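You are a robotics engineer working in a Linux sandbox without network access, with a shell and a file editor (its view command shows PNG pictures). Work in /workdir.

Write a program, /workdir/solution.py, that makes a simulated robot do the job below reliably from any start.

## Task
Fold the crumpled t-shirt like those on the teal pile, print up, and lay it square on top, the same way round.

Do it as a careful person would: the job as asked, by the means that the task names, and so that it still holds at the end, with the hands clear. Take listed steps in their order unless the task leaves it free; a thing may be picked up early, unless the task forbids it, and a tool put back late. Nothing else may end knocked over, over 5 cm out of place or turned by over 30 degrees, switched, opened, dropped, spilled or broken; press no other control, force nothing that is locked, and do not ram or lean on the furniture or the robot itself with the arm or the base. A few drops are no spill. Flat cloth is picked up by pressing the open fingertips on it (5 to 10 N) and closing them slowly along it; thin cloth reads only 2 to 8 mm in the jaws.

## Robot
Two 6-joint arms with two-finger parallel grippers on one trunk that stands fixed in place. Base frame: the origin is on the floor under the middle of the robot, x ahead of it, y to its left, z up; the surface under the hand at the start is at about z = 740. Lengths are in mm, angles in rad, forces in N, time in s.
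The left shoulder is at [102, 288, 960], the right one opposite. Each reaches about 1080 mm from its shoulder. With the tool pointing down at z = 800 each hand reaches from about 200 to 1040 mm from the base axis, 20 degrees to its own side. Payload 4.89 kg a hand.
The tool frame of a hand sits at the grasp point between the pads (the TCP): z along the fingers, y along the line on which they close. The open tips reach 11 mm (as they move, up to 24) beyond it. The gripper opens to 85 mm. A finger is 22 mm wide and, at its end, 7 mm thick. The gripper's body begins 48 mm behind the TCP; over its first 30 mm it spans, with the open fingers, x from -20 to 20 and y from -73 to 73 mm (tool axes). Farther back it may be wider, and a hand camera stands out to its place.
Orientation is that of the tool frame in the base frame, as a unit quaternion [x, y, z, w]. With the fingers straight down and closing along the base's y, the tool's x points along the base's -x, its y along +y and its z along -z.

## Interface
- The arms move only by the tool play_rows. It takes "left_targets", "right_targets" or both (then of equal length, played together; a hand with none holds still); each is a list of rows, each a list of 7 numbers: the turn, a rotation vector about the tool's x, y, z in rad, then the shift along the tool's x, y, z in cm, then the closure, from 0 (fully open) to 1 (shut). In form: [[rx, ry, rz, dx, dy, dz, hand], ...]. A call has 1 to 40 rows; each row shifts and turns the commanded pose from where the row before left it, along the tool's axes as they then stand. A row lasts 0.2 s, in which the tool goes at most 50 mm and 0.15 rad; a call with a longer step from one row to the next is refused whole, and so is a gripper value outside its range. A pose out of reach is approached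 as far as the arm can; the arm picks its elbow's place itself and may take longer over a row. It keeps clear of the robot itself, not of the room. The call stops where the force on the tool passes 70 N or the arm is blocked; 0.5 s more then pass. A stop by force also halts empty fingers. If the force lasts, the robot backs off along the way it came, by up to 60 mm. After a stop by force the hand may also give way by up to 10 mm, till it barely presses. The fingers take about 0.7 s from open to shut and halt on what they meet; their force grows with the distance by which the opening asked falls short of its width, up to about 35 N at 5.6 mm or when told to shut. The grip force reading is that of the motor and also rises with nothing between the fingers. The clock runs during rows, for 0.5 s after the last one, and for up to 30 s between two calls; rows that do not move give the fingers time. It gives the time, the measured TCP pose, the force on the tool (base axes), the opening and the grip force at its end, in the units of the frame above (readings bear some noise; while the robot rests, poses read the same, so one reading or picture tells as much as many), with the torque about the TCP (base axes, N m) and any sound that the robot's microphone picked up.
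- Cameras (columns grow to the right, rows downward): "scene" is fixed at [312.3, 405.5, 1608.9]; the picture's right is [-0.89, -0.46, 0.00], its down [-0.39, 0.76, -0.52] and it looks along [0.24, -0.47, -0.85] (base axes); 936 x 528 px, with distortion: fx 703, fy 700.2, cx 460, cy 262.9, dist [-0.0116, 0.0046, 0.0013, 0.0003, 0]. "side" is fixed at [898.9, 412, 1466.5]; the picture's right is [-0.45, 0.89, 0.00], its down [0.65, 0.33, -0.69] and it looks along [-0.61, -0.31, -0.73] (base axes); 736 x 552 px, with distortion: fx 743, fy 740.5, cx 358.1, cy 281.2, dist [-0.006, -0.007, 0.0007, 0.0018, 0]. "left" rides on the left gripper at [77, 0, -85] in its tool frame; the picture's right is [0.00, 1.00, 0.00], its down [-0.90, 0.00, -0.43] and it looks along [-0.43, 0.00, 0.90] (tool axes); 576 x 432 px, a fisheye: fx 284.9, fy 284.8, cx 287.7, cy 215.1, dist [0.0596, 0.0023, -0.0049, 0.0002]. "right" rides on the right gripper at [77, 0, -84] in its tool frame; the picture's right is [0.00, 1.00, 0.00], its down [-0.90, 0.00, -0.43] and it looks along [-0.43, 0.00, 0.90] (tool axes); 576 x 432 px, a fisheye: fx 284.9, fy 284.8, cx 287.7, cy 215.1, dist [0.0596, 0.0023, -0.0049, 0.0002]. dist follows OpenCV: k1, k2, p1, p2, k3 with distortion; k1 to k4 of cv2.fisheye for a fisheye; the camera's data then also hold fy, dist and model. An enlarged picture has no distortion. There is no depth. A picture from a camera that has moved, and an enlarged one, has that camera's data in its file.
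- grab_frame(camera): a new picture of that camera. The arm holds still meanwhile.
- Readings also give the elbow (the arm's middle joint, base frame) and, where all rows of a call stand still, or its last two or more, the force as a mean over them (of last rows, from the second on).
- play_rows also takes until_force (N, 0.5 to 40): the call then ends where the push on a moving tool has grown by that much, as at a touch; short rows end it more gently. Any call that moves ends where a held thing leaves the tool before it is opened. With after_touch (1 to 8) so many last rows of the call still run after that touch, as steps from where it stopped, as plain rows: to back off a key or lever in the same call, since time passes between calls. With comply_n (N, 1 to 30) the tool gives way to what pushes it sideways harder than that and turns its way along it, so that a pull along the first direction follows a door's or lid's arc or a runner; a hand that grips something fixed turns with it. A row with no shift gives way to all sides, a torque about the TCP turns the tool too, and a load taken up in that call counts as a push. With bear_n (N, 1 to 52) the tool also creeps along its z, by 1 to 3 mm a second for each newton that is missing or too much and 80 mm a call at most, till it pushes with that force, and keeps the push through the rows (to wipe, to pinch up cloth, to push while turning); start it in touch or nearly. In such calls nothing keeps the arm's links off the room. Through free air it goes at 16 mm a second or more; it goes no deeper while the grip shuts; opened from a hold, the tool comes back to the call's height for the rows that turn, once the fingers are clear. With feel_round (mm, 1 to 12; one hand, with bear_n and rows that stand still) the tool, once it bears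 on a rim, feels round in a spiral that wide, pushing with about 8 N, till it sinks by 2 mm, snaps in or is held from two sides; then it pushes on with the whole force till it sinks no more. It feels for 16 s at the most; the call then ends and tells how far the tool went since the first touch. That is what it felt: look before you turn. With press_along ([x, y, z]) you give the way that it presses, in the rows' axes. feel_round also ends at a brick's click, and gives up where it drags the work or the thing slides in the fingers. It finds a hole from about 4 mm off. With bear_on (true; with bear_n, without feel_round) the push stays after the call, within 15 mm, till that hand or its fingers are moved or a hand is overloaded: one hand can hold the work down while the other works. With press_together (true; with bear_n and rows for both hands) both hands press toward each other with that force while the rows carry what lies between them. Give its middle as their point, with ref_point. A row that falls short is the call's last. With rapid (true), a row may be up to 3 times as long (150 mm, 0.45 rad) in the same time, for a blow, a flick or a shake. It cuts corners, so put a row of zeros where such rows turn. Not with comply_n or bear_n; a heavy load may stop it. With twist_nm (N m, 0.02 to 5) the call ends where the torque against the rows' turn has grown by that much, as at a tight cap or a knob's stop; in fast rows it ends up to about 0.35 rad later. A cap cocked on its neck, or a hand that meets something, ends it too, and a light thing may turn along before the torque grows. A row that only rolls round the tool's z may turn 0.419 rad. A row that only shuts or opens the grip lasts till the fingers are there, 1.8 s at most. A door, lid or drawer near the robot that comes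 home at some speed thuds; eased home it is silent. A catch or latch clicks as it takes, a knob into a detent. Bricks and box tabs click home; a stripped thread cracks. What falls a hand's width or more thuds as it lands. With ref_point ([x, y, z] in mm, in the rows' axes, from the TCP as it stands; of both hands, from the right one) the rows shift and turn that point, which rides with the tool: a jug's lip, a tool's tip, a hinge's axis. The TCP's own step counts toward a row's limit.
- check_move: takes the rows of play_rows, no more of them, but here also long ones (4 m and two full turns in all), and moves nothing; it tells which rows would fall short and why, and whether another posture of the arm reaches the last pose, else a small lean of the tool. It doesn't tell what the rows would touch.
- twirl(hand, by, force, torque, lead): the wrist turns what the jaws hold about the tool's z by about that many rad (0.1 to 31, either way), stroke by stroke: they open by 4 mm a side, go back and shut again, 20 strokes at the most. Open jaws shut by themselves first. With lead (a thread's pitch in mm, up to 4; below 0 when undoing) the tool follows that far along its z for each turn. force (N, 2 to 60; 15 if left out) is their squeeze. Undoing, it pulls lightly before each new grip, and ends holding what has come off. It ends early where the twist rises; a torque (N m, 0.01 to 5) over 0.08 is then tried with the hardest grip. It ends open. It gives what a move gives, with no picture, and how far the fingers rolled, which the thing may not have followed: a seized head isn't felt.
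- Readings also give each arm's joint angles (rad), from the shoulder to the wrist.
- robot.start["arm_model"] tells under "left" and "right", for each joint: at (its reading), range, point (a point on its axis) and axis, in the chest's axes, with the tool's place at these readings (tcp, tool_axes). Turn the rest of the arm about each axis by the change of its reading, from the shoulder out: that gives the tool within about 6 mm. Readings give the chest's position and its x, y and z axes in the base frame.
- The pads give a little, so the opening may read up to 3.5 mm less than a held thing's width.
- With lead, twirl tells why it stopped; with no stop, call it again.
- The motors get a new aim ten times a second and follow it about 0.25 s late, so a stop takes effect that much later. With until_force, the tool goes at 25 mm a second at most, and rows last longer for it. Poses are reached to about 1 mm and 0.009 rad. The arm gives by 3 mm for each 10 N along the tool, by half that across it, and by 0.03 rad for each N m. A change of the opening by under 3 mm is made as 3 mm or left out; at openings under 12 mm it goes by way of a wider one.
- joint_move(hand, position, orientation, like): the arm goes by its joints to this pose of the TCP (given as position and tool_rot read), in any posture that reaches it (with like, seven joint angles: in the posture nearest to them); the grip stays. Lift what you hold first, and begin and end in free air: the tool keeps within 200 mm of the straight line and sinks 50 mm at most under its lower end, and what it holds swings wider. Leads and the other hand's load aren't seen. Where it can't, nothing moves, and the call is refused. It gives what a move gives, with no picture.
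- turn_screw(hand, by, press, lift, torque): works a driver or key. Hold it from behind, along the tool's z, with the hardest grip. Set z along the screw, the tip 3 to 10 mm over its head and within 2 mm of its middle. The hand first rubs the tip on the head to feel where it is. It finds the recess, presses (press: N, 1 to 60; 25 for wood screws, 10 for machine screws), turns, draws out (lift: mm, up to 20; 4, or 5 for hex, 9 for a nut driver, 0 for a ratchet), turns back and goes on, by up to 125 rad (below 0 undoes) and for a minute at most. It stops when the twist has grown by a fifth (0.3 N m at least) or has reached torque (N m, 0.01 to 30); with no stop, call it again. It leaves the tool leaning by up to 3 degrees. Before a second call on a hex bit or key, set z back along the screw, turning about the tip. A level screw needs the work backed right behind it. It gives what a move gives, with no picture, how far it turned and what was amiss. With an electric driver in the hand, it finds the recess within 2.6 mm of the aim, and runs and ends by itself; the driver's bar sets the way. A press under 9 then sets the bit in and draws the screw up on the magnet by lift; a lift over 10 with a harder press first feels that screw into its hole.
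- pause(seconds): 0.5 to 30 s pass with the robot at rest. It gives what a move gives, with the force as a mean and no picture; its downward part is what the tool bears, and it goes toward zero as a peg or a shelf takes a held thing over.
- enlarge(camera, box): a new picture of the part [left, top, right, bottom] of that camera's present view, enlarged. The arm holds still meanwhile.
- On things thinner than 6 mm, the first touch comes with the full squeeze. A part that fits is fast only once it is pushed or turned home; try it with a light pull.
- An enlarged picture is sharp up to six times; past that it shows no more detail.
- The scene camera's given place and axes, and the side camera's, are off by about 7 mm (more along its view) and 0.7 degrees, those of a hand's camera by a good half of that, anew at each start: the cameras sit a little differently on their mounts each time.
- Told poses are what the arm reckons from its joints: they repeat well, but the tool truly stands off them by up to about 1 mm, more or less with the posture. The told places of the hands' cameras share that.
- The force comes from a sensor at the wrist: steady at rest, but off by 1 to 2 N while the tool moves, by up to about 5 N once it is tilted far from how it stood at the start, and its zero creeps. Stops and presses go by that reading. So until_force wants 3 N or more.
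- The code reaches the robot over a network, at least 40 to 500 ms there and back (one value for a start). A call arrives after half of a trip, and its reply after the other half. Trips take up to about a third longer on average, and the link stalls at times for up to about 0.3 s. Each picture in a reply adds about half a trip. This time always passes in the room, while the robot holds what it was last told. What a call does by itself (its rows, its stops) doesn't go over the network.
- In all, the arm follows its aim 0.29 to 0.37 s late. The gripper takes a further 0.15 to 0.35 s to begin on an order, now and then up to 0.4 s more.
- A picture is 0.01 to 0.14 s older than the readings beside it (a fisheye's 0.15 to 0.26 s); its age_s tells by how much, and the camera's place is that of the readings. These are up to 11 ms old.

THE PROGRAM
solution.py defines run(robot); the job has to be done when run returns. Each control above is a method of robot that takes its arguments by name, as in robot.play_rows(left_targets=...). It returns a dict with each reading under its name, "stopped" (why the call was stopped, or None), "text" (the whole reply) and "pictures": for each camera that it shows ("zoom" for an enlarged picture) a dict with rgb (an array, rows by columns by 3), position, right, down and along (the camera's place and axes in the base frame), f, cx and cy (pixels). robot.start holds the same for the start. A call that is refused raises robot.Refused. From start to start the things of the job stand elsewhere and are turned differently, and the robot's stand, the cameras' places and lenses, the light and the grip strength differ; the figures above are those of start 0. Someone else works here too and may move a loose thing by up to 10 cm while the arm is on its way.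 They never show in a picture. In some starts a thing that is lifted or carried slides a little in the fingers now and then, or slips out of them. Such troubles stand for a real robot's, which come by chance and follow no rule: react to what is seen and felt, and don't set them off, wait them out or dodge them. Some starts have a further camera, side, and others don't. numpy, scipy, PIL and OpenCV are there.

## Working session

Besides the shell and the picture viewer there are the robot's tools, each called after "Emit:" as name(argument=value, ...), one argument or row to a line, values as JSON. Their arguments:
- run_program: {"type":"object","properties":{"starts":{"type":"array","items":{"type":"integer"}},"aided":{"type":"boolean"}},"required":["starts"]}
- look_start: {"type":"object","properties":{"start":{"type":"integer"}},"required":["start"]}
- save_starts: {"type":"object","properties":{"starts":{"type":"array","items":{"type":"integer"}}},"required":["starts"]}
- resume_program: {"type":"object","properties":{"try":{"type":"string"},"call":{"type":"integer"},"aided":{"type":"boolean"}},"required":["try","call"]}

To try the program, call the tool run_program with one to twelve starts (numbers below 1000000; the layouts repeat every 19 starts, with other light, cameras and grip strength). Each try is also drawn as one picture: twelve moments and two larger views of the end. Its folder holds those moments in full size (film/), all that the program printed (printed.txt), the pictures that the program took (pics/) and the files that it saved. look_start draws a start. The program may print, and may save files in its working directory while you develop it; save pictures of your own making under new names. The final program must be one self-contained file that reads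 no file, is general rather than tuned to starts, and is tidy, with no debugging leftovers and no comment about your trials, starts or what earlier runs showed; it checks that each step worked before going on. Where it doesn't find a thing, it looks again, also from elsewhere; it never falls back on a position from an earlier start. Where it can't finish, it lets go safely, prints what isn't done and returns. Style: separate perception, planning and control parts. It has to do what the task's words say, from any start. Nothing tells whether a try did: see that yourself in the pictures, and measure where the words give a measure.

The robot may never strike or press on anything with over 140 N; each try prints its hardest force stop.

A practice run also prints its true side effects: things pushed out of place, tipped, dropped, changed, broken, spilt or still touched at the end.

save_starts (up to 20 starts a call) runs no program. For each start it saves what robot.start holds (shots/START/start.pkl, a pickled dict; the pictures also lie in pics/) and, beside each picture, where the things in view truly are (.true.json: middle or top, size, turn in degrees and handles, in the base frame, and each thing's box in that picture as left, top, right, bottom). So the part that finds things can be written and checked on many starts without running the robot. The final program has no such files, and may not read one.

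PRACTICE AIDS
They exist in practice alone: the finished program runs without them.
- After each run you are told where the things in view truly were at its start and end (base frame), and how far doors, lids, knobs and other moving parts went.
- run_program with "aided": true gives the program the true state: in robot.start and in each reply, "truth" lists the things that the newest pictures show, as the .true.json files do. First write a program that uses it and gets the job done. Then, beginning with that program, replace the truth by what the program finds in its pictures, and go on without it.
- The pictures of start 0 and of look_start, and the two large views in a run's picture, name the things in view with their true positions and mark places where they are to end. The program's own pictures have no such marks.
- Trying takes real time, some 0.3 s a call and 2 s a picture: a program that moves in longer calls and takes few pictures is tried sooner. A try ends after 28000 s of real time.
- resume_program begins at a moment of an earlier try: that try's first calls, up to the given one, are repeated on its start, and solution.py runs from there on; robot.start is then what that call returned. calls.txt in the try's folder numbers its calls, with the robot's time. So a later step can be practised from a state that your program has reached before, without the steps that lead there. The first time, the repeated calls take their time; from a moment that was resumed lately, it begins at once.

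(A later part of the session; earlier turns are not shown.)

View /workdir/v/a.png

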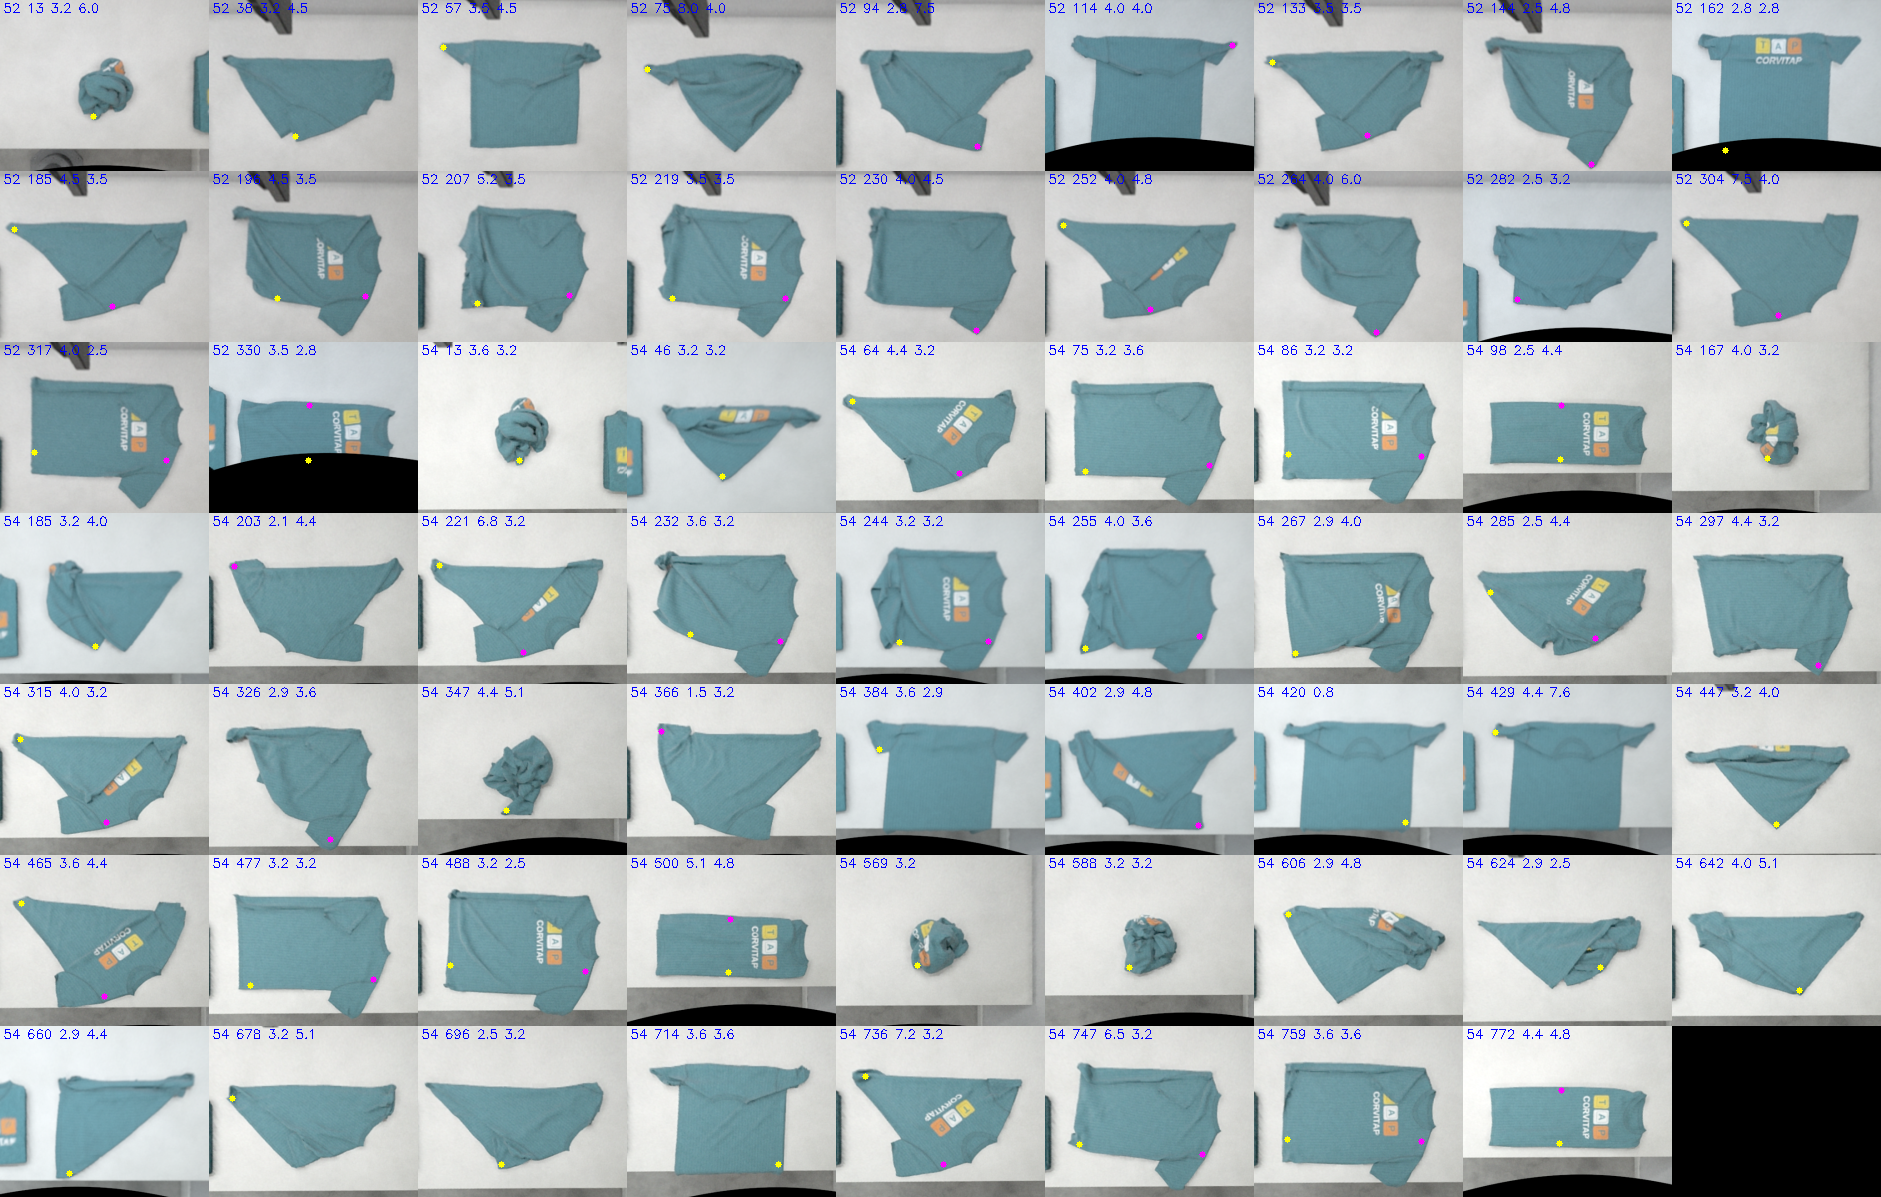

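```bash
cd /workdir; export OMP_NUM_THREADS=1; cat en.py; python3 en.py runs/026*; grep -n -E "STACK|truth" runs/026_start54/log.txt | grep -A1 -B1 STACK | cut -c1-220 | head -12
```

```text
"""en.py dir... : strip before the roll, packet after the roll and at the end, with the true boxes"""
from dv import *
import ast
def entries(d):
    out=[]; L=open(d+'/log.txt').read().split('\n')
    for i,l in enumerate(L):
        if l.startswith('   truth'):
            n=int(re.match(r'#(\d+)',L[i+1]).group(1)); out.append((n,ast.literal_eval(l[9:])))
    return out,L
ims=[]
for d in sys.argv[1:]:
    E,L=entries(d)
    st=[i for i,l in enumerate(L) if l.startswith('STACK')]
    ns=[int(re.match(r'#(\d+)',L[i-1]).group(1)) for i in st]
    picks=[e for e in E if e[0] in ns][-1:]+E[-1:]
    for n,t in picks:
        ps,r=load(f'{d}/p{n:03d}.pkl'); c=np.array(t[1][0][:2]); ang=round(r.pile.frame.angle/(math.pi/2))*math.pi/2
        F=Frame(c,ang); g=np.stack(np.meshgrid(np.arange(-210,210.),np.arange(-250,250.)),-1)
        W=F.point(g*[-1,1]); u,v=project(ps[0],np.dstack([W,np.full(W.shape[:2],790.)]))
        im=cv2.remap(np.ascontiguousarray(ps[0]['rgb'][:,:,::-1]),u.astype('f4'),v.astype('f4'),cv2.INTER_CUBIC); im=(255*(im/255.)**.6).astype('u1')
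        px=lambda q:tuple(int(x) for x in F.local(np.array(q[:2]))*[-1,1]+[210,250])
        cv2.rectangle(im,(210-143,250-186),(210+143,250+186),(0,0,255),1)
        cv2.circle(im,px(t[0][0]),3,(0,255,255),-1); cv2.circle(im,px(t[0][1]),3,(255,0,255),-1); cv2.circle(im,px(t[-1][0]),3,(255,0,0),-1); cv2.circle(im,(210,250),2,(0,0,255),-1)
        cv2.putText(im,f'{d[-11:]} {n}',(3,14),0,.5,(255,0,0),1); ims.append(im)
cv2.imwrite('v/a.png',sheet(ims,4))
156:   truth [[[648.0, 165.0, 790.0], [671.0, -32.0, 781.0]], [[639.0, 139.0, 769.0], None]]
158:STACK 1.09 print [11. -0.] 2.6 box [-142. -196.] [162. 202.] W 304 pile [285. 355.] jut [7, 5, 5]
174:   truth [[[697.0, -523.0, 784.0], [628.0, -554.0, 774.0]], [[639.0, 139.0, 769.0], None], [[636.0, 125.0, 749.0], None]]
--
615:   truth [[[647.0, 181.0, 792.0], [674.0, 8.0, 781.0]], [[645.0, 147.0, 769.0], None]]
617:STACK 1.51 print [7. 7.] -0.2 box [-155. -172.] [147. 203.] W 301 pile [285. 355.] jut [7, 5, 3]
633:   truth [[[702.0, -500.0, 787.0], [709.0, -517.0, 813.0]], [[645.0, 147.0, 769.0], None], [[643.0, 132.0, 749.0], None]]
--
937:   truth [[[646.0, 158.0, 791.0], [675.0, -38.0, 781.0]], [[636.0, 137.0, 769.0], None]]
939:STACK 0.87 print [13. -4.] 1.4 box [-144. -194.] [155. 198.] W 299 pile [285. 355.] jut [3, 3, 2]
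961:   truth [[[687.0, -659.0, 791.0], [883.0, -627.0, 781.0]], [[709.0, -668.0, 769.0], None], [[723.0, -670.0, 749.0], None]]
964:STACK 0.87 print [13. -4.] 1.4 box [-137. -192.] [155. 197.] W 292 pile [285. 355.] jut [1, 3, 2]Traceback (most recent call last):
  File "/workdir/en.py", line 14, in <module>
    ns=[int(re.match(r'#(\d+)',L[i-1]).group(1)) for i in st]
            ^^^^^^^^^^^^^^^^^^^^^^^^^^^^^^^^
AttributeError: 'NoneType' object has no attribute 'group'
```

View /workdir/v/a.png

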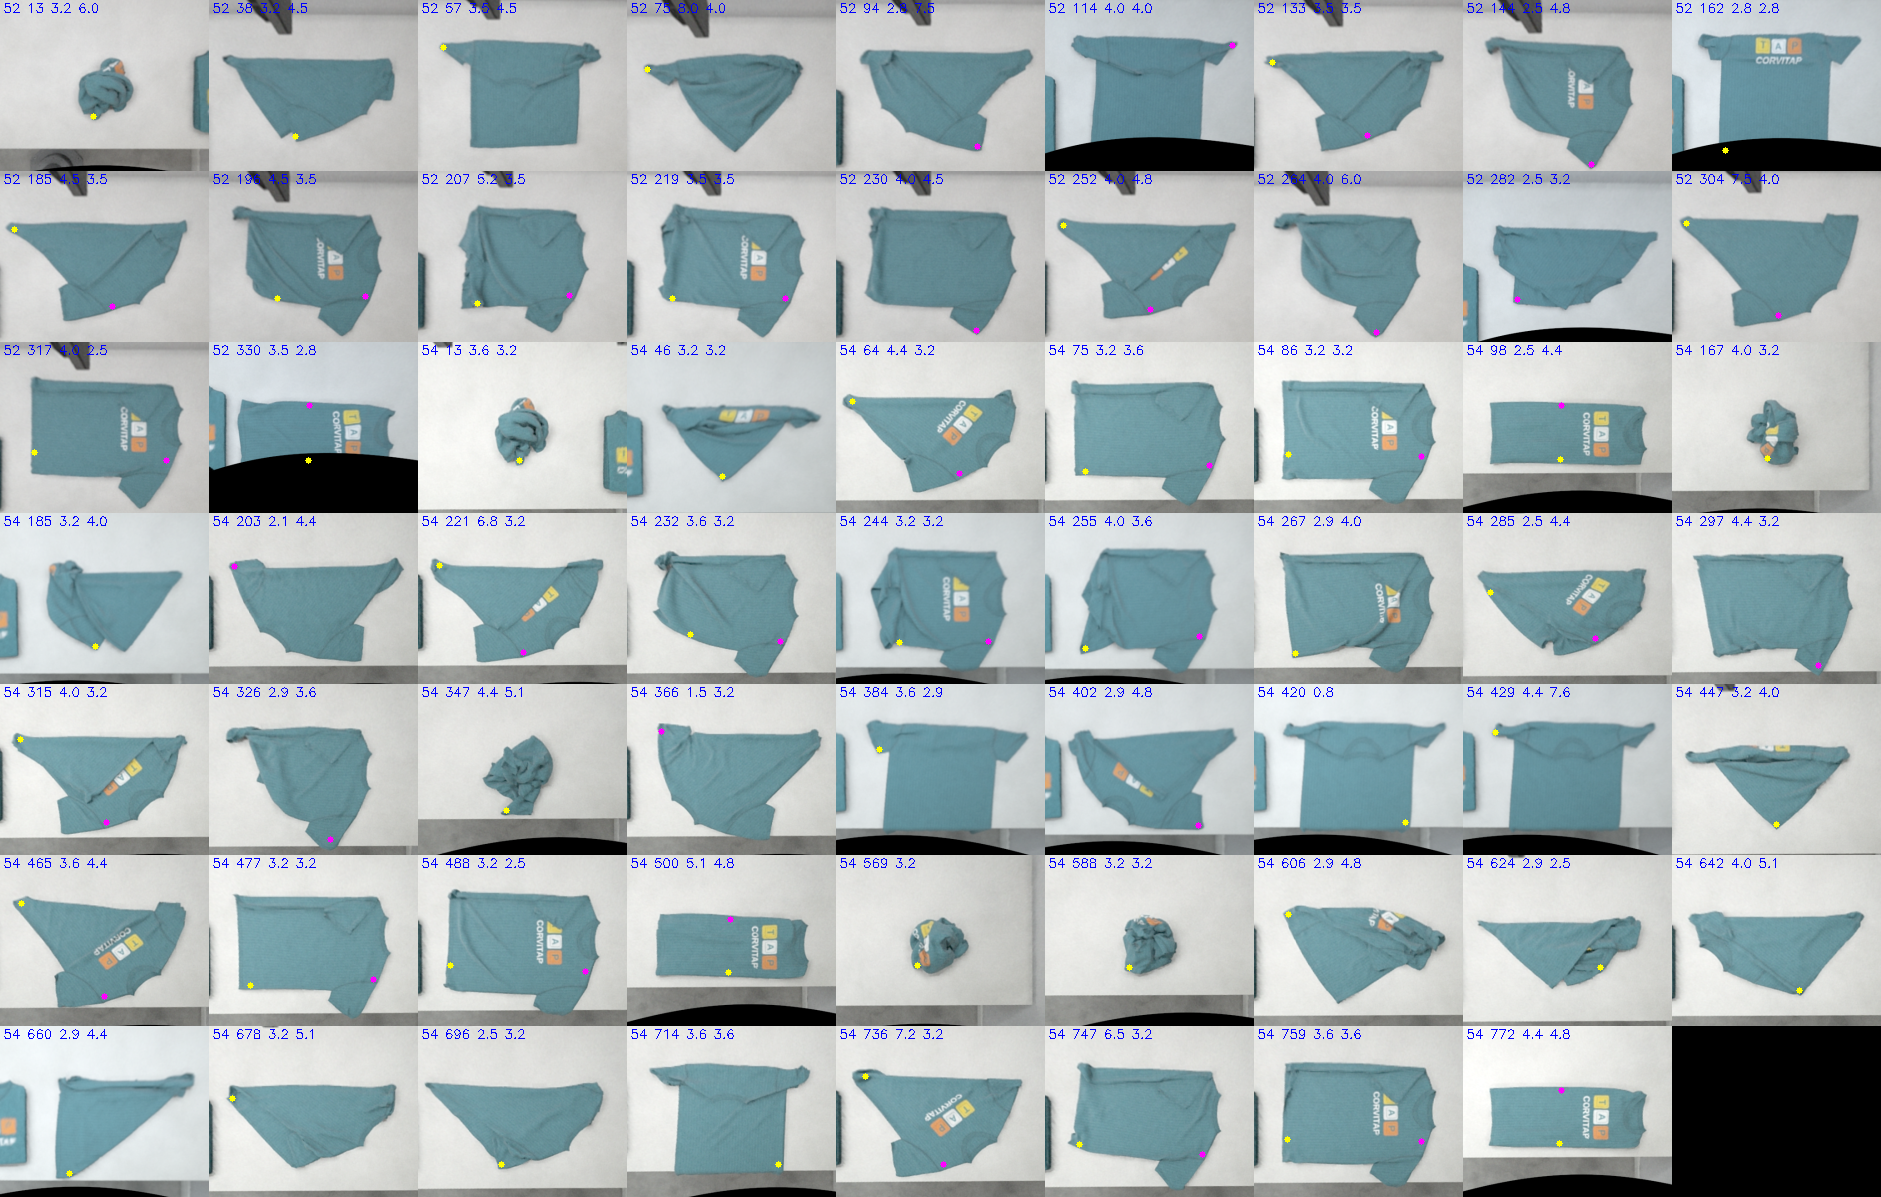

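```bash
cd /workdir; ls; wc -l src/*.py; cat mk.py; cat en.py; ls runs | tail -20
```

```text
__pycache__
cache.py
cl.py
devlib.py
dr.py
dv.py
e1.py
ed.py
en.py
ex.py
final.py
fl.py
fm.py
fo.py
gr.py
hx
kin.py
kn.py
lk.py
loc
loc.py
mk.py
oo.py
pics
runs
shots
sim
sm.sh
sn.py
solution.py
sq.py
src
st.py
start0
sv.py
t2.py
t3.py
t4.py
t5.py
t6.py
t_arm.py
t_clamp.py
t_lane.py
t_tow.py
v
vz.py
xp.py
   76 src/a_geometry.py
  379 src/b_perception.py
  172 src/c_arms.py
  315 src/d_plans.py
  160 src/e_control.py
  478 src/f_job.py
 1580 total
"""concatenate the parts; with an argument, append a dev harness"""
import sys,glob
src='\n\n'.join(open(f).read() for f in sorted(glob.glob('/workdir/src/[a-z]_*.py')))
open('/workdir/final.py','w').write(src)
if len(sys.argv)>1:
    src+='\n\n'+open('/workdir/hx/base.py').read()+'\n\n'+''.join(open(f'/workdir/hx/{a}.py').read() for a in sys.argv[1:] if a!='base')
open('/workdir/solution.py','w').write(src)
"""en.py dir... : strip before the roll, packet after the roll and at the end, with the true boxes"""
from dv import *
import ast
def entries(d):
    out=[]; L=open(d+'/log.txt').read().split('\n')
    for i,l in enumerate(L):
        if l.startswith('   truth'):
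            n=int(re.match(r'#(\d+)',L[i+1]).group(1)); out.append((n,ast.literal_eval(l[9:])))
    return out,L
ims=[]
for d in sys.argv[1:]:
    E,L=entries(d)
    st=[i for i,l in enumerate(L) if l.startswith('STACK')]
    ns=[int(re.match(r'#(\d+)',L[i-1]).group(1)) for i in st]
    picks=[e for e in E if e[0] in ns][-1:]+E[-1:]
    for n,t in picks:
        ps,r=load(f'{d}/p{n:03d}.pkl'); c=np.array(t[1][0][:2]); ang=round(r.pile.frame.angle/(math.pi/2))*math.pi/2
        F=Frame(c,ang); g=np.stack(np.meshgrid(np.arange(-210,210.),np.arange(-250,250.)),-1)
        W=F.point(g*[-1,1]); u,v=project(ps[0],np.dstack([W,np.full(W.shape[:2],790.)]))
        im=cv2.remap(np.ascontiguousarray(ps[0]['rgb'][:,:,::-1]),u.astype('f4'),v.astype('f4'),cv2.INTER_CUBIC); im=(255*(im/255.)**.6).astype('u1')
        px=lambda q:tuple(int(x) for x in F.local(np.array(q[:2]))*[-1,1]+[210,250])
        cv2.rectangle(im,(210-143,250-186),(210+143,250+186),(0,0,255),1)
        cv2.circle(im,px(t[0][0]),3,(0,255,255),-1); cv2.circle(im,px(t[0][1]),3,(255,0,255),-1); cv2.circle(im,px(t[-1][0]),3,(255,0,0),-1); cv2.circle(im,(210,250),2,(0,0,255),-1)
        cv2.putText(im,f'{d[-11:]} {n}',(3,14),0,.5,(255,0,0),1); ims.append(im)
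cv2.imwrite('v/a.png',sheet(ims,4))
022_start25
022_start27
022_start28
022_start30
022_start31
022_start32
022_start33
022_start35
023_start20
023_start21
023_start27
023_start31
023_start33
024_start33
025_start20
026_start40
026_start46
026_start50
026_start52
026_start54
```

```bash
cd /workdir; cat src/f_job.py
```

```text
# --------------------------------------------------------------------------
# The job
# --------------------------------------------------------------------------

TIP = fingertip(0)
ROUNDS = 45                               # looks at the loose shirt, each followed by one step
OPENINGS = 4                              # in a row, before the shirt is drawn out anew
STRIP_WIDTHS = np.array([280.0, 262.0])   # between the side folds, at the collar and at the hem
FOLD_LEVEL = 381.0                        # from the collar to where the last fold is pinched
BAY = 60.0                                # how far from its stand at the hem the pile is turned
SHIRT_HEIGHT = 20.0                       # of a folded shirt


class Bench:
    """The table and the pile on it: finds them, looks at them and moves the pile about."""

    def __init__(self, hands):
        self.hands, self.paths = hands, hands.paths
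        self.room = None
        self.home = None                        # where the pile belongs
        self.park = None                        # where it waits while the shirt is spread
        self.under = Frame(np.zeros(2), 0.0)    # the pile's frame as seen from the print on top
        self.top = None                         # the frame and outline of the top shirt as last seen

    def note(self, **changes):
        self.room = self.paths.room = self.room._replace(**changes)

    def survey(self):
        for middle in (0, -250, 250):
            pictures = []
            for pitch in (0.35, 0.75):
                self.hands.travel({hand: view_pose((400, middle + SIDE[hand] * 330, z), pitch) for hand in HANDS}
                                  for z in (1480, 1400, 1300))
                pictures += self.hands.pictures(HANDS)
            patches = Plan(pictures, (100, -1400), (1500, 1400)).patches()
            for patch in sorted(patches, key=lambda p: -boxiness(p))[:2]:
                try:
                    pile, top = measure_pile(self.close_pictures(patch.centre), patch.centre)
                    if top < TABLE + 12 or pile.length > 480:
                        raise Trouble("that is not the pile")
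                    self.room = self.paths.room = measure_room(pictures, pile, top)
                    self.home = self.park = pile
                    return
                except Trouble as trouble:
                    print(f"Looking again: {trouble}.")
        raise Trouble("the pile and its table were not found")

    def close_pictures(self, near):
        """Two pictures of a place by one hand, with the other hand out of the way."""
        hand, pictures = HANDS[int(near[1] < 0)], []
        aside = view_pose((400, -SIDE[hand] * 450, 1400), 0.5)
        for y in near[1] - SIDE[hand] * np.array([220, -20] if abs(near[1]) > 280 else [60, -180]):
            self.hands.travel({hand: view_pose((x, y, 1270), math.atan2(near[0] - x, 500) + 0.2), OTHER[hand]: aside}
                              for x in np.maximum(near[0] - [60, 140, 220], 330))
            pictures += self.hands.pictures([hand])
        return pictures

    def top_shirt(self, height):
        """The frame of the shirt on top of the pile, and the patch of cloth there."""
        near = self.room.pile.centre()
        return locate_print(self.close_pictures(near), near, height)

    def find_pile(self):
        self.top = self.top_shirt(self.room.pile_top - 4)
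        self.note(pile=self.room.pile._replace(frame=self.top[0].absolute(self.under)))
        return self.room.pile

    def check_pile(self):
        """Finds the waiting pile again. Where someone else has put it is its place from then on."""
        left = self.room.pile
        if norm(self.find_pile().centre() - left.centre()) > 25 and self.park is self.home:
            self.home = self.park = self.room.pile

    def count_in(self, under):
        """A new shirt is on top, from whose frame the pile's is `under`."""
        self.under = under
        self.note(pile_top=self.room.pile_top + SHIRT_HEIGHT)

    def count_out(self):
        self.under = Frame(np.zeros(2), 0.0)
        self.note(pile_top=self.room.pile_top - SHIRT_HEIGHT)

    def look(self, middle, hands=HANDS):
        """The plan of the table, seen from above a y."""
        room, offset = self.room, 240 * (len(hands) - 1)
        x = np.clip(room.front + 130, 330, 450)
        self.hands.travel({hand: view_pose((x, share * middle + SIDE[hand] * offset, z),
                                           math.atan2(room.front - 60 - x, z - TABLE) + 0.72) for hand in hands}
                          for z in (1480, 1400, 1300) for share in (1, 0.7, 0.3))
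        return Plan(self.hands.pictures(hands), (room.front - 12, room.right), (room.back, room.left))

    def loose_shirt(self, y, hands=HANDS):
        """The plan and the cloth beside the pile, looking first at `y` and then from elsewhere."""
        for middle in (y, self.middle() - 200, self.middle() + 200):
            plan = self.look(middle, hands)
            shown = plan.cloth[(self.room.pile.distance(plan.grid) < -20) & plan.seen]
            if len(hands) == 2 and (~shown).sum() * CELL ** 2 > 5000:
                self.check_pile()
            patches = plan.patches(self.room.pile.distance(plan.grid) > 30)
            if patches:
                return plan, patches[0]
        return None, None

    def side(self):
        """+1 where the pile waits on the left of the shirt, -1 on the right."""
        return 1 if self.park.centre()[1] > (self.room.left + self.room.right) / 2 else -1

    def cramped(self):
        """Whether the table ends too soon on the left for both hands to reach a pile on the shirt's right."""
        return self.side() < 0 and self.room.left < 540

    def free(self):
        """The ends of the table's free part, from right to left."""
        edge = self.park.centre()[1] - self.side() * 180
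        return (self.room.right, edge) if self.side() > 0 else (edge, self.room.left)

    def middle(self):
        """The y at which both hands best work on the free part of the table."""
        right, left = self.free()
        return np.clip(0, right + 410, left - 400)

    def lane(self):
        """Where the shirt is to lie once its sides are folded: along the table, its hem toward the pile."""
        room, width = self.room, STRIP_WIDTHS[0]
        y = np.clip(330, room.right + 985, room.left - 350) if self.side() < 0 else min(-390, room.left - 685)
        return Block(None, width, LENGTH).placed((max(room.front + 30, 380) + width / 2, y), math.pi * (self.side() < 0))

    @contextmanager
    def handling_pile(self):
        """Lets the hands come close to the pile."""
        self.paths.room = self.room._replace(pile_top=TABLE)
        try:
            yield
        finally:
            self.paths.room = self.room

    def slide_pile(self, y):
        for _ in range(3):
            pile = self.room.pile
            if abs(y - pile.centre()[1]) < 15:
                return
            with self.handling_pile():
                legs = self.hands.begin(self.paths.exact(pushes(pile, y)))
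                self.hands.lower(legs)
                (hand, start), = legs[1].items()
                try:
                    self.hands.move(legs[2:3], 25)
                finally:
                    way = self.hands.poses()[hand].point[1] - start.point[1]
                    self.room = self.room._replace(pile=pile.moved([0, way - np.clip(way, -RUN_UP, RUN_UP)]))
                self.hands.move(legs[3:], SLOW)

    def turn_pile(self, goal):
        pile = self.room.pile
        with self.handling_pile():
            legs = self.hands.begin(self.paths.exact(turns(pile, goal)))
            self.hands.lower(legs)
            held = self.hands.clamp(legs[2])
            grip = frame_between(held).relative(pile.frame)
            grip.origin[0] = 0
            grip = grip._replace(angle=0.0)
            try:
                self.hands.move([held] + carried(held, pile._replace(frame=frame_between(held).absolute(grip)), goal), 30)
            finally:
                self.room = self.room._replace(pile=pile._replace(frame=frame_between(self.hands.poses()).absolute(grip)))
            self.hands.move(legs[-2:], SLOW)

    def fetch_pile(self, strip):
        """Brings the pile to the hem of a shirt whose sides are folded, the same way round; gives it as seen there.

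        The hands feel where it stands crosswise. The camera's error along that line is also the error with which
        it showed the pile lengthwise before the turn."""
        self.check_pile()
        stand = self.room.pile._replace(frame=strip.frame.absolute(Frame([0, strip.length + 22], 0)))
        self.slide_pile(stand.centre()[1] + self.side() * BAY)
        lengthwise = self.find_pile().frame.vector([0, 1])
        self.turn_pile(stand)
        held = self.room.pile
        seen = held.placed(self.find_pile().centre(), held.frame.angle)
        error = held.frame.vector([held.frame.local(seen.centre())[0], 0])
        felt = held.moved(held.frame.vector([0, -dot(error, lengthwise)]))
        if norm(felt.centre() - seen.centre()) > 25:
            return self.room.pile
        self.note(pile=felt)
        return seen

    def return_pile(self, goal):
        """Takes the pile to its own or its waiting place, until it is seen to stand there."""
        for _ in range(3):
            pile = self.room.pile
            if abs(wrap(pile.frame.angle - goal.frame.angle)) > 0.15 or abs(pile.centre()[0] - goal.centre()[0]) > 20:
                bays = pile.centre()[1] + self.side() * BAY * (not pile.upright()), self.side() * 120
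                for y in bays:
                    if any(self.paths.exact(turns(self.room.pile, goal.at_y(y)))):
                        break
                    self.slide_pile(bays[1])
                self.turn_pile(goal.at_y(y))
            self.slide_pile(goal.centre()[1])
            pile = self.find_pile()
            if norm(pile.centre() - goal.centre()) < 25 and abs(wrap(pile.frame.angle - goal.frame.angle)) < 0.15:
                return
        raise Trouble("the pile is not back at its place")


class Job:
    """Looks at the shirt, takes the step that its state calls for, and looks again."""

    def __init__(self, robot):
        self.hands = Hands(robot)
        self.paths = self.hands.paths
        self.bench = Bench(self.hands)
        self.tried = Counter()
        self.pile_out = False   # the pile has left its waiting place
        self.stacked = False    # the shirt lies well on it

    def order(self):
        """The hand on the side of the collar and the hand on the side of the hem."""
        return HANDS[::-self.bench.side()]

    # Opening the shirt out

    def pair_choices(self, hold, hang, care):
        """Poses for pinching a hold from which the cloth can be lifted to hang."""
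        spots, now = dict(zip(self.order(), hold.spots)), self.hands.poses()
        turn = wrap(math.pi / 2 - heading(spots["left"].point - spots["right"].point))
        choices = pinch_choices(self.paths, spots, turn, care) if abs(turn) < 2 else []
        usable = (poses for _, poses in choices
                  if self.paths.first(now, approaches(now, poses)) and self.paths.first(poses, lifts(poses, *hang)))
        return list(itertools.islice(usable, 1))

    def spreading(self, depth):
        """Where cloth that hangs so far is to hang before it is spread, and the x at which it is to end."""
        room = self.bench.room
        end = min(max(room.front - 60, 360) + depth, room.back - 80)
        return (max(end - depth - 130, 320), self.bench.middle(), TABLE + depth + TIP + 40), end

    def spread(self, most, depth):
        """Hangs the cloth taut between both hands and drags it flat onto the table, away from the robot."""
        hang, end = self.spreading(depth)
        self.hands.go(lifts(self.hands.poses(), *hang), BRISK)
        self.hands.stretch(most, 3)
        line = line_of(self.hands.poses()).eased(10)
        self.hands.go(([turned.at(x - 50, hang[1], TABLE + 70), turned.at(x, hang[1], TABLE + 40)]
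                       for x in end - np.arange(0, 300, 25) for turned in (line, line.straight())), CALM)
        self.hands.release(HANDS)

    def hang(self, hand, y):
        """Lifts the shirt clear of the table with one hand, as near to a y as that hand gets; gives the place."""
        room, other = self.bench.room, OTHER[hand]
        x, now = np.clip(room.front + 280, 520, 680), self.hands.poses()
        rest = {other: Pose(vec(330, max(SIDE[other] * 620, room.right + 230), 1300), tool_axes(), FULL_GAP)}
        self.hands.go(([{hand: Pose(now[hand].point + rise * UP), **rest},
                        {hand: Pose(vec(x - nearer, y + SIDE[hand] * along, TABLE + 850), tool_axes())}]
                       for rise in (100, 0) for along in range(0, 1100, 60) for nearer in (0, 80)), FAST)
        return x, self.hands.poses()[hand].point[1]

    def draw_out(self, hand):
        """Hangs the shirt from one hand, lays it out long, takes its lowest end too and spreads it.

        Where that end was not got, it may have been drawn onto the pile: the next stroke is then shorter."""
        bench, other, side = self.bench, OTHER[hand], SIDE[hand]
        x, first = self.hang(hand, bench.free()[side < 0] + side * 110)
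        last = np.clip(first + side * 830, bench.room.right + 250, bench.room.left + 60)
        self.hands.go(([{hand: Pose(vec(x, last - side * short, TABLE + 100), tool_axes())}]
                       for short in np.arange(0, 300, 60) + 240 * (self.tried["tail"] % 2)), BRISK)
        self.tried["tail"] += 1
        held = self.hands.poses()[hand].point[:2]
        patch = bench.loose_shirt(held[1] - side * 650, [other])[1]
        if not patch:
            raise Trouble("the shirt's free end is not in view")
        self.hands.pinch(poses for _, poses in pinch_choices(self.paths, {other: tail_spot(patch, held)}))
        self.tried["tail"] = 0
        self.spread(860, 500)

    def open_out(self, hold):
        """Hangs the shirt from one side and spreads it; this also turns it over."""
        choices = self.pair_choices(hold, self.spreading(hold.depth)[0], care=2.5)
        if choices:
            self.hands.pinch(choices)
            self.spread(hold.span + 60, hold.depth)
        return bool(choices)

    def change_sides(self):
        """Holds the shirt up in the left hand while the right one slides the pile to the table's left end."""
        bench = self.bench
        self.hang("left", bench.room.left - 110)
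        bench.park = bench.home.at_y(bench.room.left - 150)
        self.pile_out = True
        bench.slide_pile(bench.park.centre()[1])
        self.pile_out = False

    # Folding

    def fold_sides(self, hold, body):
        """Lifts one side fold, so that its flap falls behind, and lays the rest down in a zigzag."""
        lane, widths = self.bench.lane(), dict(zip(self.order(), STRIP_WIDTHS + 11))
        x, y = lane.frame.point([0, LENGTH - hold.span / 2])
        left, right = (hold.spots[self.order().index(hand)].point for hand in HANDS)
        way = np.sign(dot(across(right - left), body - left))
        hang = x - way * (hold.depth - 1.5 * lane.width + 80), y, TABLE + hold.depth + TIP + 30
        choices = self.pair_choices(hold, hang, care=4)
        if not choices:
            return False
        self.hands.pinch(choices)
        self.hands.go(lifts(self.hands.poses(), *hang), BRISK)
        self.hands.stretch(hold.span + 40, 4)
        self.hands.settle()
        line = line_of(self.hands.poses()).eased(4)
        self.hands.move([{hand: line.at(x + way * (width / 2 + 10), y, TABLE + width + TIP + 20)[hand]
                          for hand, width in widths.items()}], 30)
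        self.hands.go(([{hand: line.eased(slack).at(x - way * (width / 2 - 20), y, TABLE + 38, way * tilt)[hand]
                         for hand, width in widths.items()} for slack in (0, 22)] for tilt in (0.8, 0.4, 0)), 40)
        self.hands.release(HANDS)
        return True

    def roll(self, spots):
        """Takes a shirt with folded sides by its middle and draws it over its own hem onto the pile."""
        pile, top = self.bench.room.pile, self.bench.room.pile_top
        self.hands.pinch(roll_choices(self.paths, spots, pile, top))
        self.hands.move([shifted(self.hands.poses(), 25 * UP)], 25)
        self.hands.stretch(0, 2.5)
        now = self.hands.poses()
        legs = tow_legs(self.paths, now, roll_stops(fingertips(now), pile, top))
        self.hands.go([legs] if legs else [], 46)
        self.hands.set_gaps(HANDS, [30])
        now, ahead = self.hands.poses(), vec(pile.frame.vector([0, 1]), 0)
        self.hands.go(([shifted(now, wipe * ahead - 6 * UP), shifted(now, wipe * ahead + 70 * UP)]
                       for wipe in (40, 20, 0)), 30)

    def stack(self):
        """Folds a shirt whose sides are neatly folded onto the pile, and keeps it there if it lies well."""
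        bench = self.bench
        plan, patch = bench.loose_shirt(bench.middle())
        strip, flaw = measure_strip(plan, patch, STRIP_WIDTHS.mean()) if patch else (None, np.inf)
        self.judge("sides", flaw, "the sides are not folded neatly")
        self.pile_out = True
        pile = bench.fetch_pile(strip)
        self.roll(cross_spots(patch, strip, FOLD_LEVEL))
        frame, patch = bench.top_shirt(bench.room.pile_top + SHIRT_HEIGHT - 4)
        self.judge("stack", stacking_flaw(pile, frame, patch), "the shirt does not lie square on the pile")
        bench.count_in(frame.relative(pile.frame))
        self.stacked = True

    def deliver(self):
        """Takes the pile back to its place and makes sure that the shirt still lies well on it."""
        bench = self.bench
        bench.return_pile(bench.home)
        bench.park = bench.home
        if stacking_flaw(bench.room.pile, *bench.top) > 0.3 + self.leniency("stack"):
            bench.count_out()
            self.stacked = False
            raise Trouble("the shirt has shifted on the pile")

    # Deciding

    def leniency(self, what):
        """The fault that may pass, which grows slowly with the attempts."""
        return 1 + 0.04 * max(self.tried[what] - 1, 0) ** 2

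    def judge(self, what, flaw, complaint):
        self.tried[what] += 1
        if not flaw <= self.leniency(what):
            raise Trouble(complaint)

    def step(self):
        bench = self.bench
        plan, patch = bench.loose_shirt(bench.middle())
        if not patch:
            return self.clear_pile()
        self.tried["look"] += 1
        match = Match(patch, plan.squares(patch))
        sides = [Side(match, sign) for sign in (1, -1)] if match.quality > 500 and not bench.cramped() else []
        sides.sort(key=lambda side: match.frame.vector([side.sign, 0])[0])
        holds = [side.fold_hold(STRIP_WIDTHS - 7, 0.86 - 0.003 * self.tried["look"]) for side in sides]
        if any(self.fold_sides(hold, patch.centre) for hold in holds if hold):
            return self.stack()
        self.tried["open"] += 1
        if self.tried["open"] <= OPENINGS and not any(side.twisted() for side in sides[:1]):
            if any(self.open_out(hold) for hold in map(Side.seam_hold, sides) if hold):
                self.tried["tip"] = 0
                return
        self.tried["open"] = 0
        hand = self.take_tip(plan, patch, sides)
        if bench.cramped() and hand == "left":
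            self.change_sides()
        self.draw_out(hand)

    def take_tip(self, plan, patch, sides):
        """Pinches an end of the shirt, if it can with the hand on whose side that end belongs; gives the hand."""
        collar, hem = self.order()
        grasps = [(collar, tip) for tip in [side.cuff for side in sides] + [side.neck for side in sides] if tip]
        grasps += [(collar if is_cuff(patch, tip) else hem, tip) for tip in loose_tips(plan, patch)]
        if self.bench.cramped():
            grasps = [("left", tip) for _, tip in grasps]
        skip = max(self.tried["tip"] - 1, 0) % 3
        self.tried["tip"] += 1
        grasps = grasps[skip:] + grasps[:skip]
        grasps += [(OTHER[hand], tip) for hand, tip in grasps]
        self.hands.pinch(poses for hand, tip in grasps
                         for _, poses in pinch_choices(self.paths, {hand: on_table(tip_spot(tip, 14), self.bench.room)}))
        return self.hands.holding()[0]

    def set_aside(self, hand):
        """Lets the shirt down from one hand at the far end of the table's free part."""
        bench = self.bench
        x, y = self.hang(hand, bench.lane().frame.point([0, 220])[1])
        self.hands.move([{hand: Pose(vec(x, y, TABLE + 130), tool_axes())}], BRISK)
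        self.hands.release([hand])

    def clear_pile(self):
        """Takes the shirt off the pile, if it lies on it or in its way."""
        bench, room = self.bench, self.bench.room
        plan = bench.look((room.pile.centre()[1] + bench.middle()) / 2)
        patches = plan.patches(room.pile.distance(plan.grid) > 30)
        if patches and room.pile.distance(patches[0].outline).min() > 60:
            return
        tips = loose_tips(plan, patches[0]) if patches else []
        grasps = [(on_table(tip_spot(tip, 22), room), TABLE) for tip in tips if room.pile.distance(tip[0]) > 100]
        grasps += [(top_spot(room.pile, self.tried["top"]), room.pile_top + SHIRT_HEIGHT)]
        self.tried["top"] += 1
        self.hands.pinch(poses for spot, floor in grasps for hand in self.order()
                         for _, poses in pinch_choices(self.paths, {hand: spot}, floor=floor))
        self.tried["top"] = 0
        self.set_aside(self.hands.holding()[0])

    def let_go(self):
        """Frees the hands. The shirt is left only where it lies on the free part of the table."""
        self.hands.settle()
        now, (right, left) = self.hands.poses(), self.bench.free()
        for hand in self.hands.holding():
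            _, y, z = now[hand].point
            if z > TABLE + 150 or not right < y < left:
                self.hands.set_gaps([OTHER[hand]], [FULL_GAP])
                return self.set_aside(hand)
        self.hands.release(HANDS)

    def recover(self):
        """Gets on from a failed step: frees the hands, and clears and puts back a pile that was fetched in vain."""
        self.let_go()
        if self.stacked:
            self.bench.find_pile()
        elif self.pile_out:
            self.clear_pile()
            self.bench.find_pile()
            self.bench.return_pile(self.bench.park)
            self.pile_out = False

    def work(self):
        self.bench.survey()
        troubled = False
        for _ in range(ROUNDS):
            try:
                if troubled:
                    self.recover()
                if not self.stacked:
                    self.step()
                if self.stacked:
                    return self.deliver()
                troubled = False
            except FAULTS as fault:
                print(f"Trying again: {fault}.")
                troubled = True
        self.give_up()
        raise Trouble("the pile is not back at its place" if self.stacked else "the shirt is not folded on the pile")

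    def give_up(self):
        """Lets go, puts the pile back and raises the hands, each as far as it can be done."""
        bench = self.bench
        for action in (self.recover, lambda: bench.return_pile(bench.home), lambda: self.hands.release(HANDS)):
            with suppress(*FAULTS):
                action()


def run(robot):
    try:
        Job(robot).work()
    except FAULTS as fault:
        print(f"Not done: {fault}.")
```

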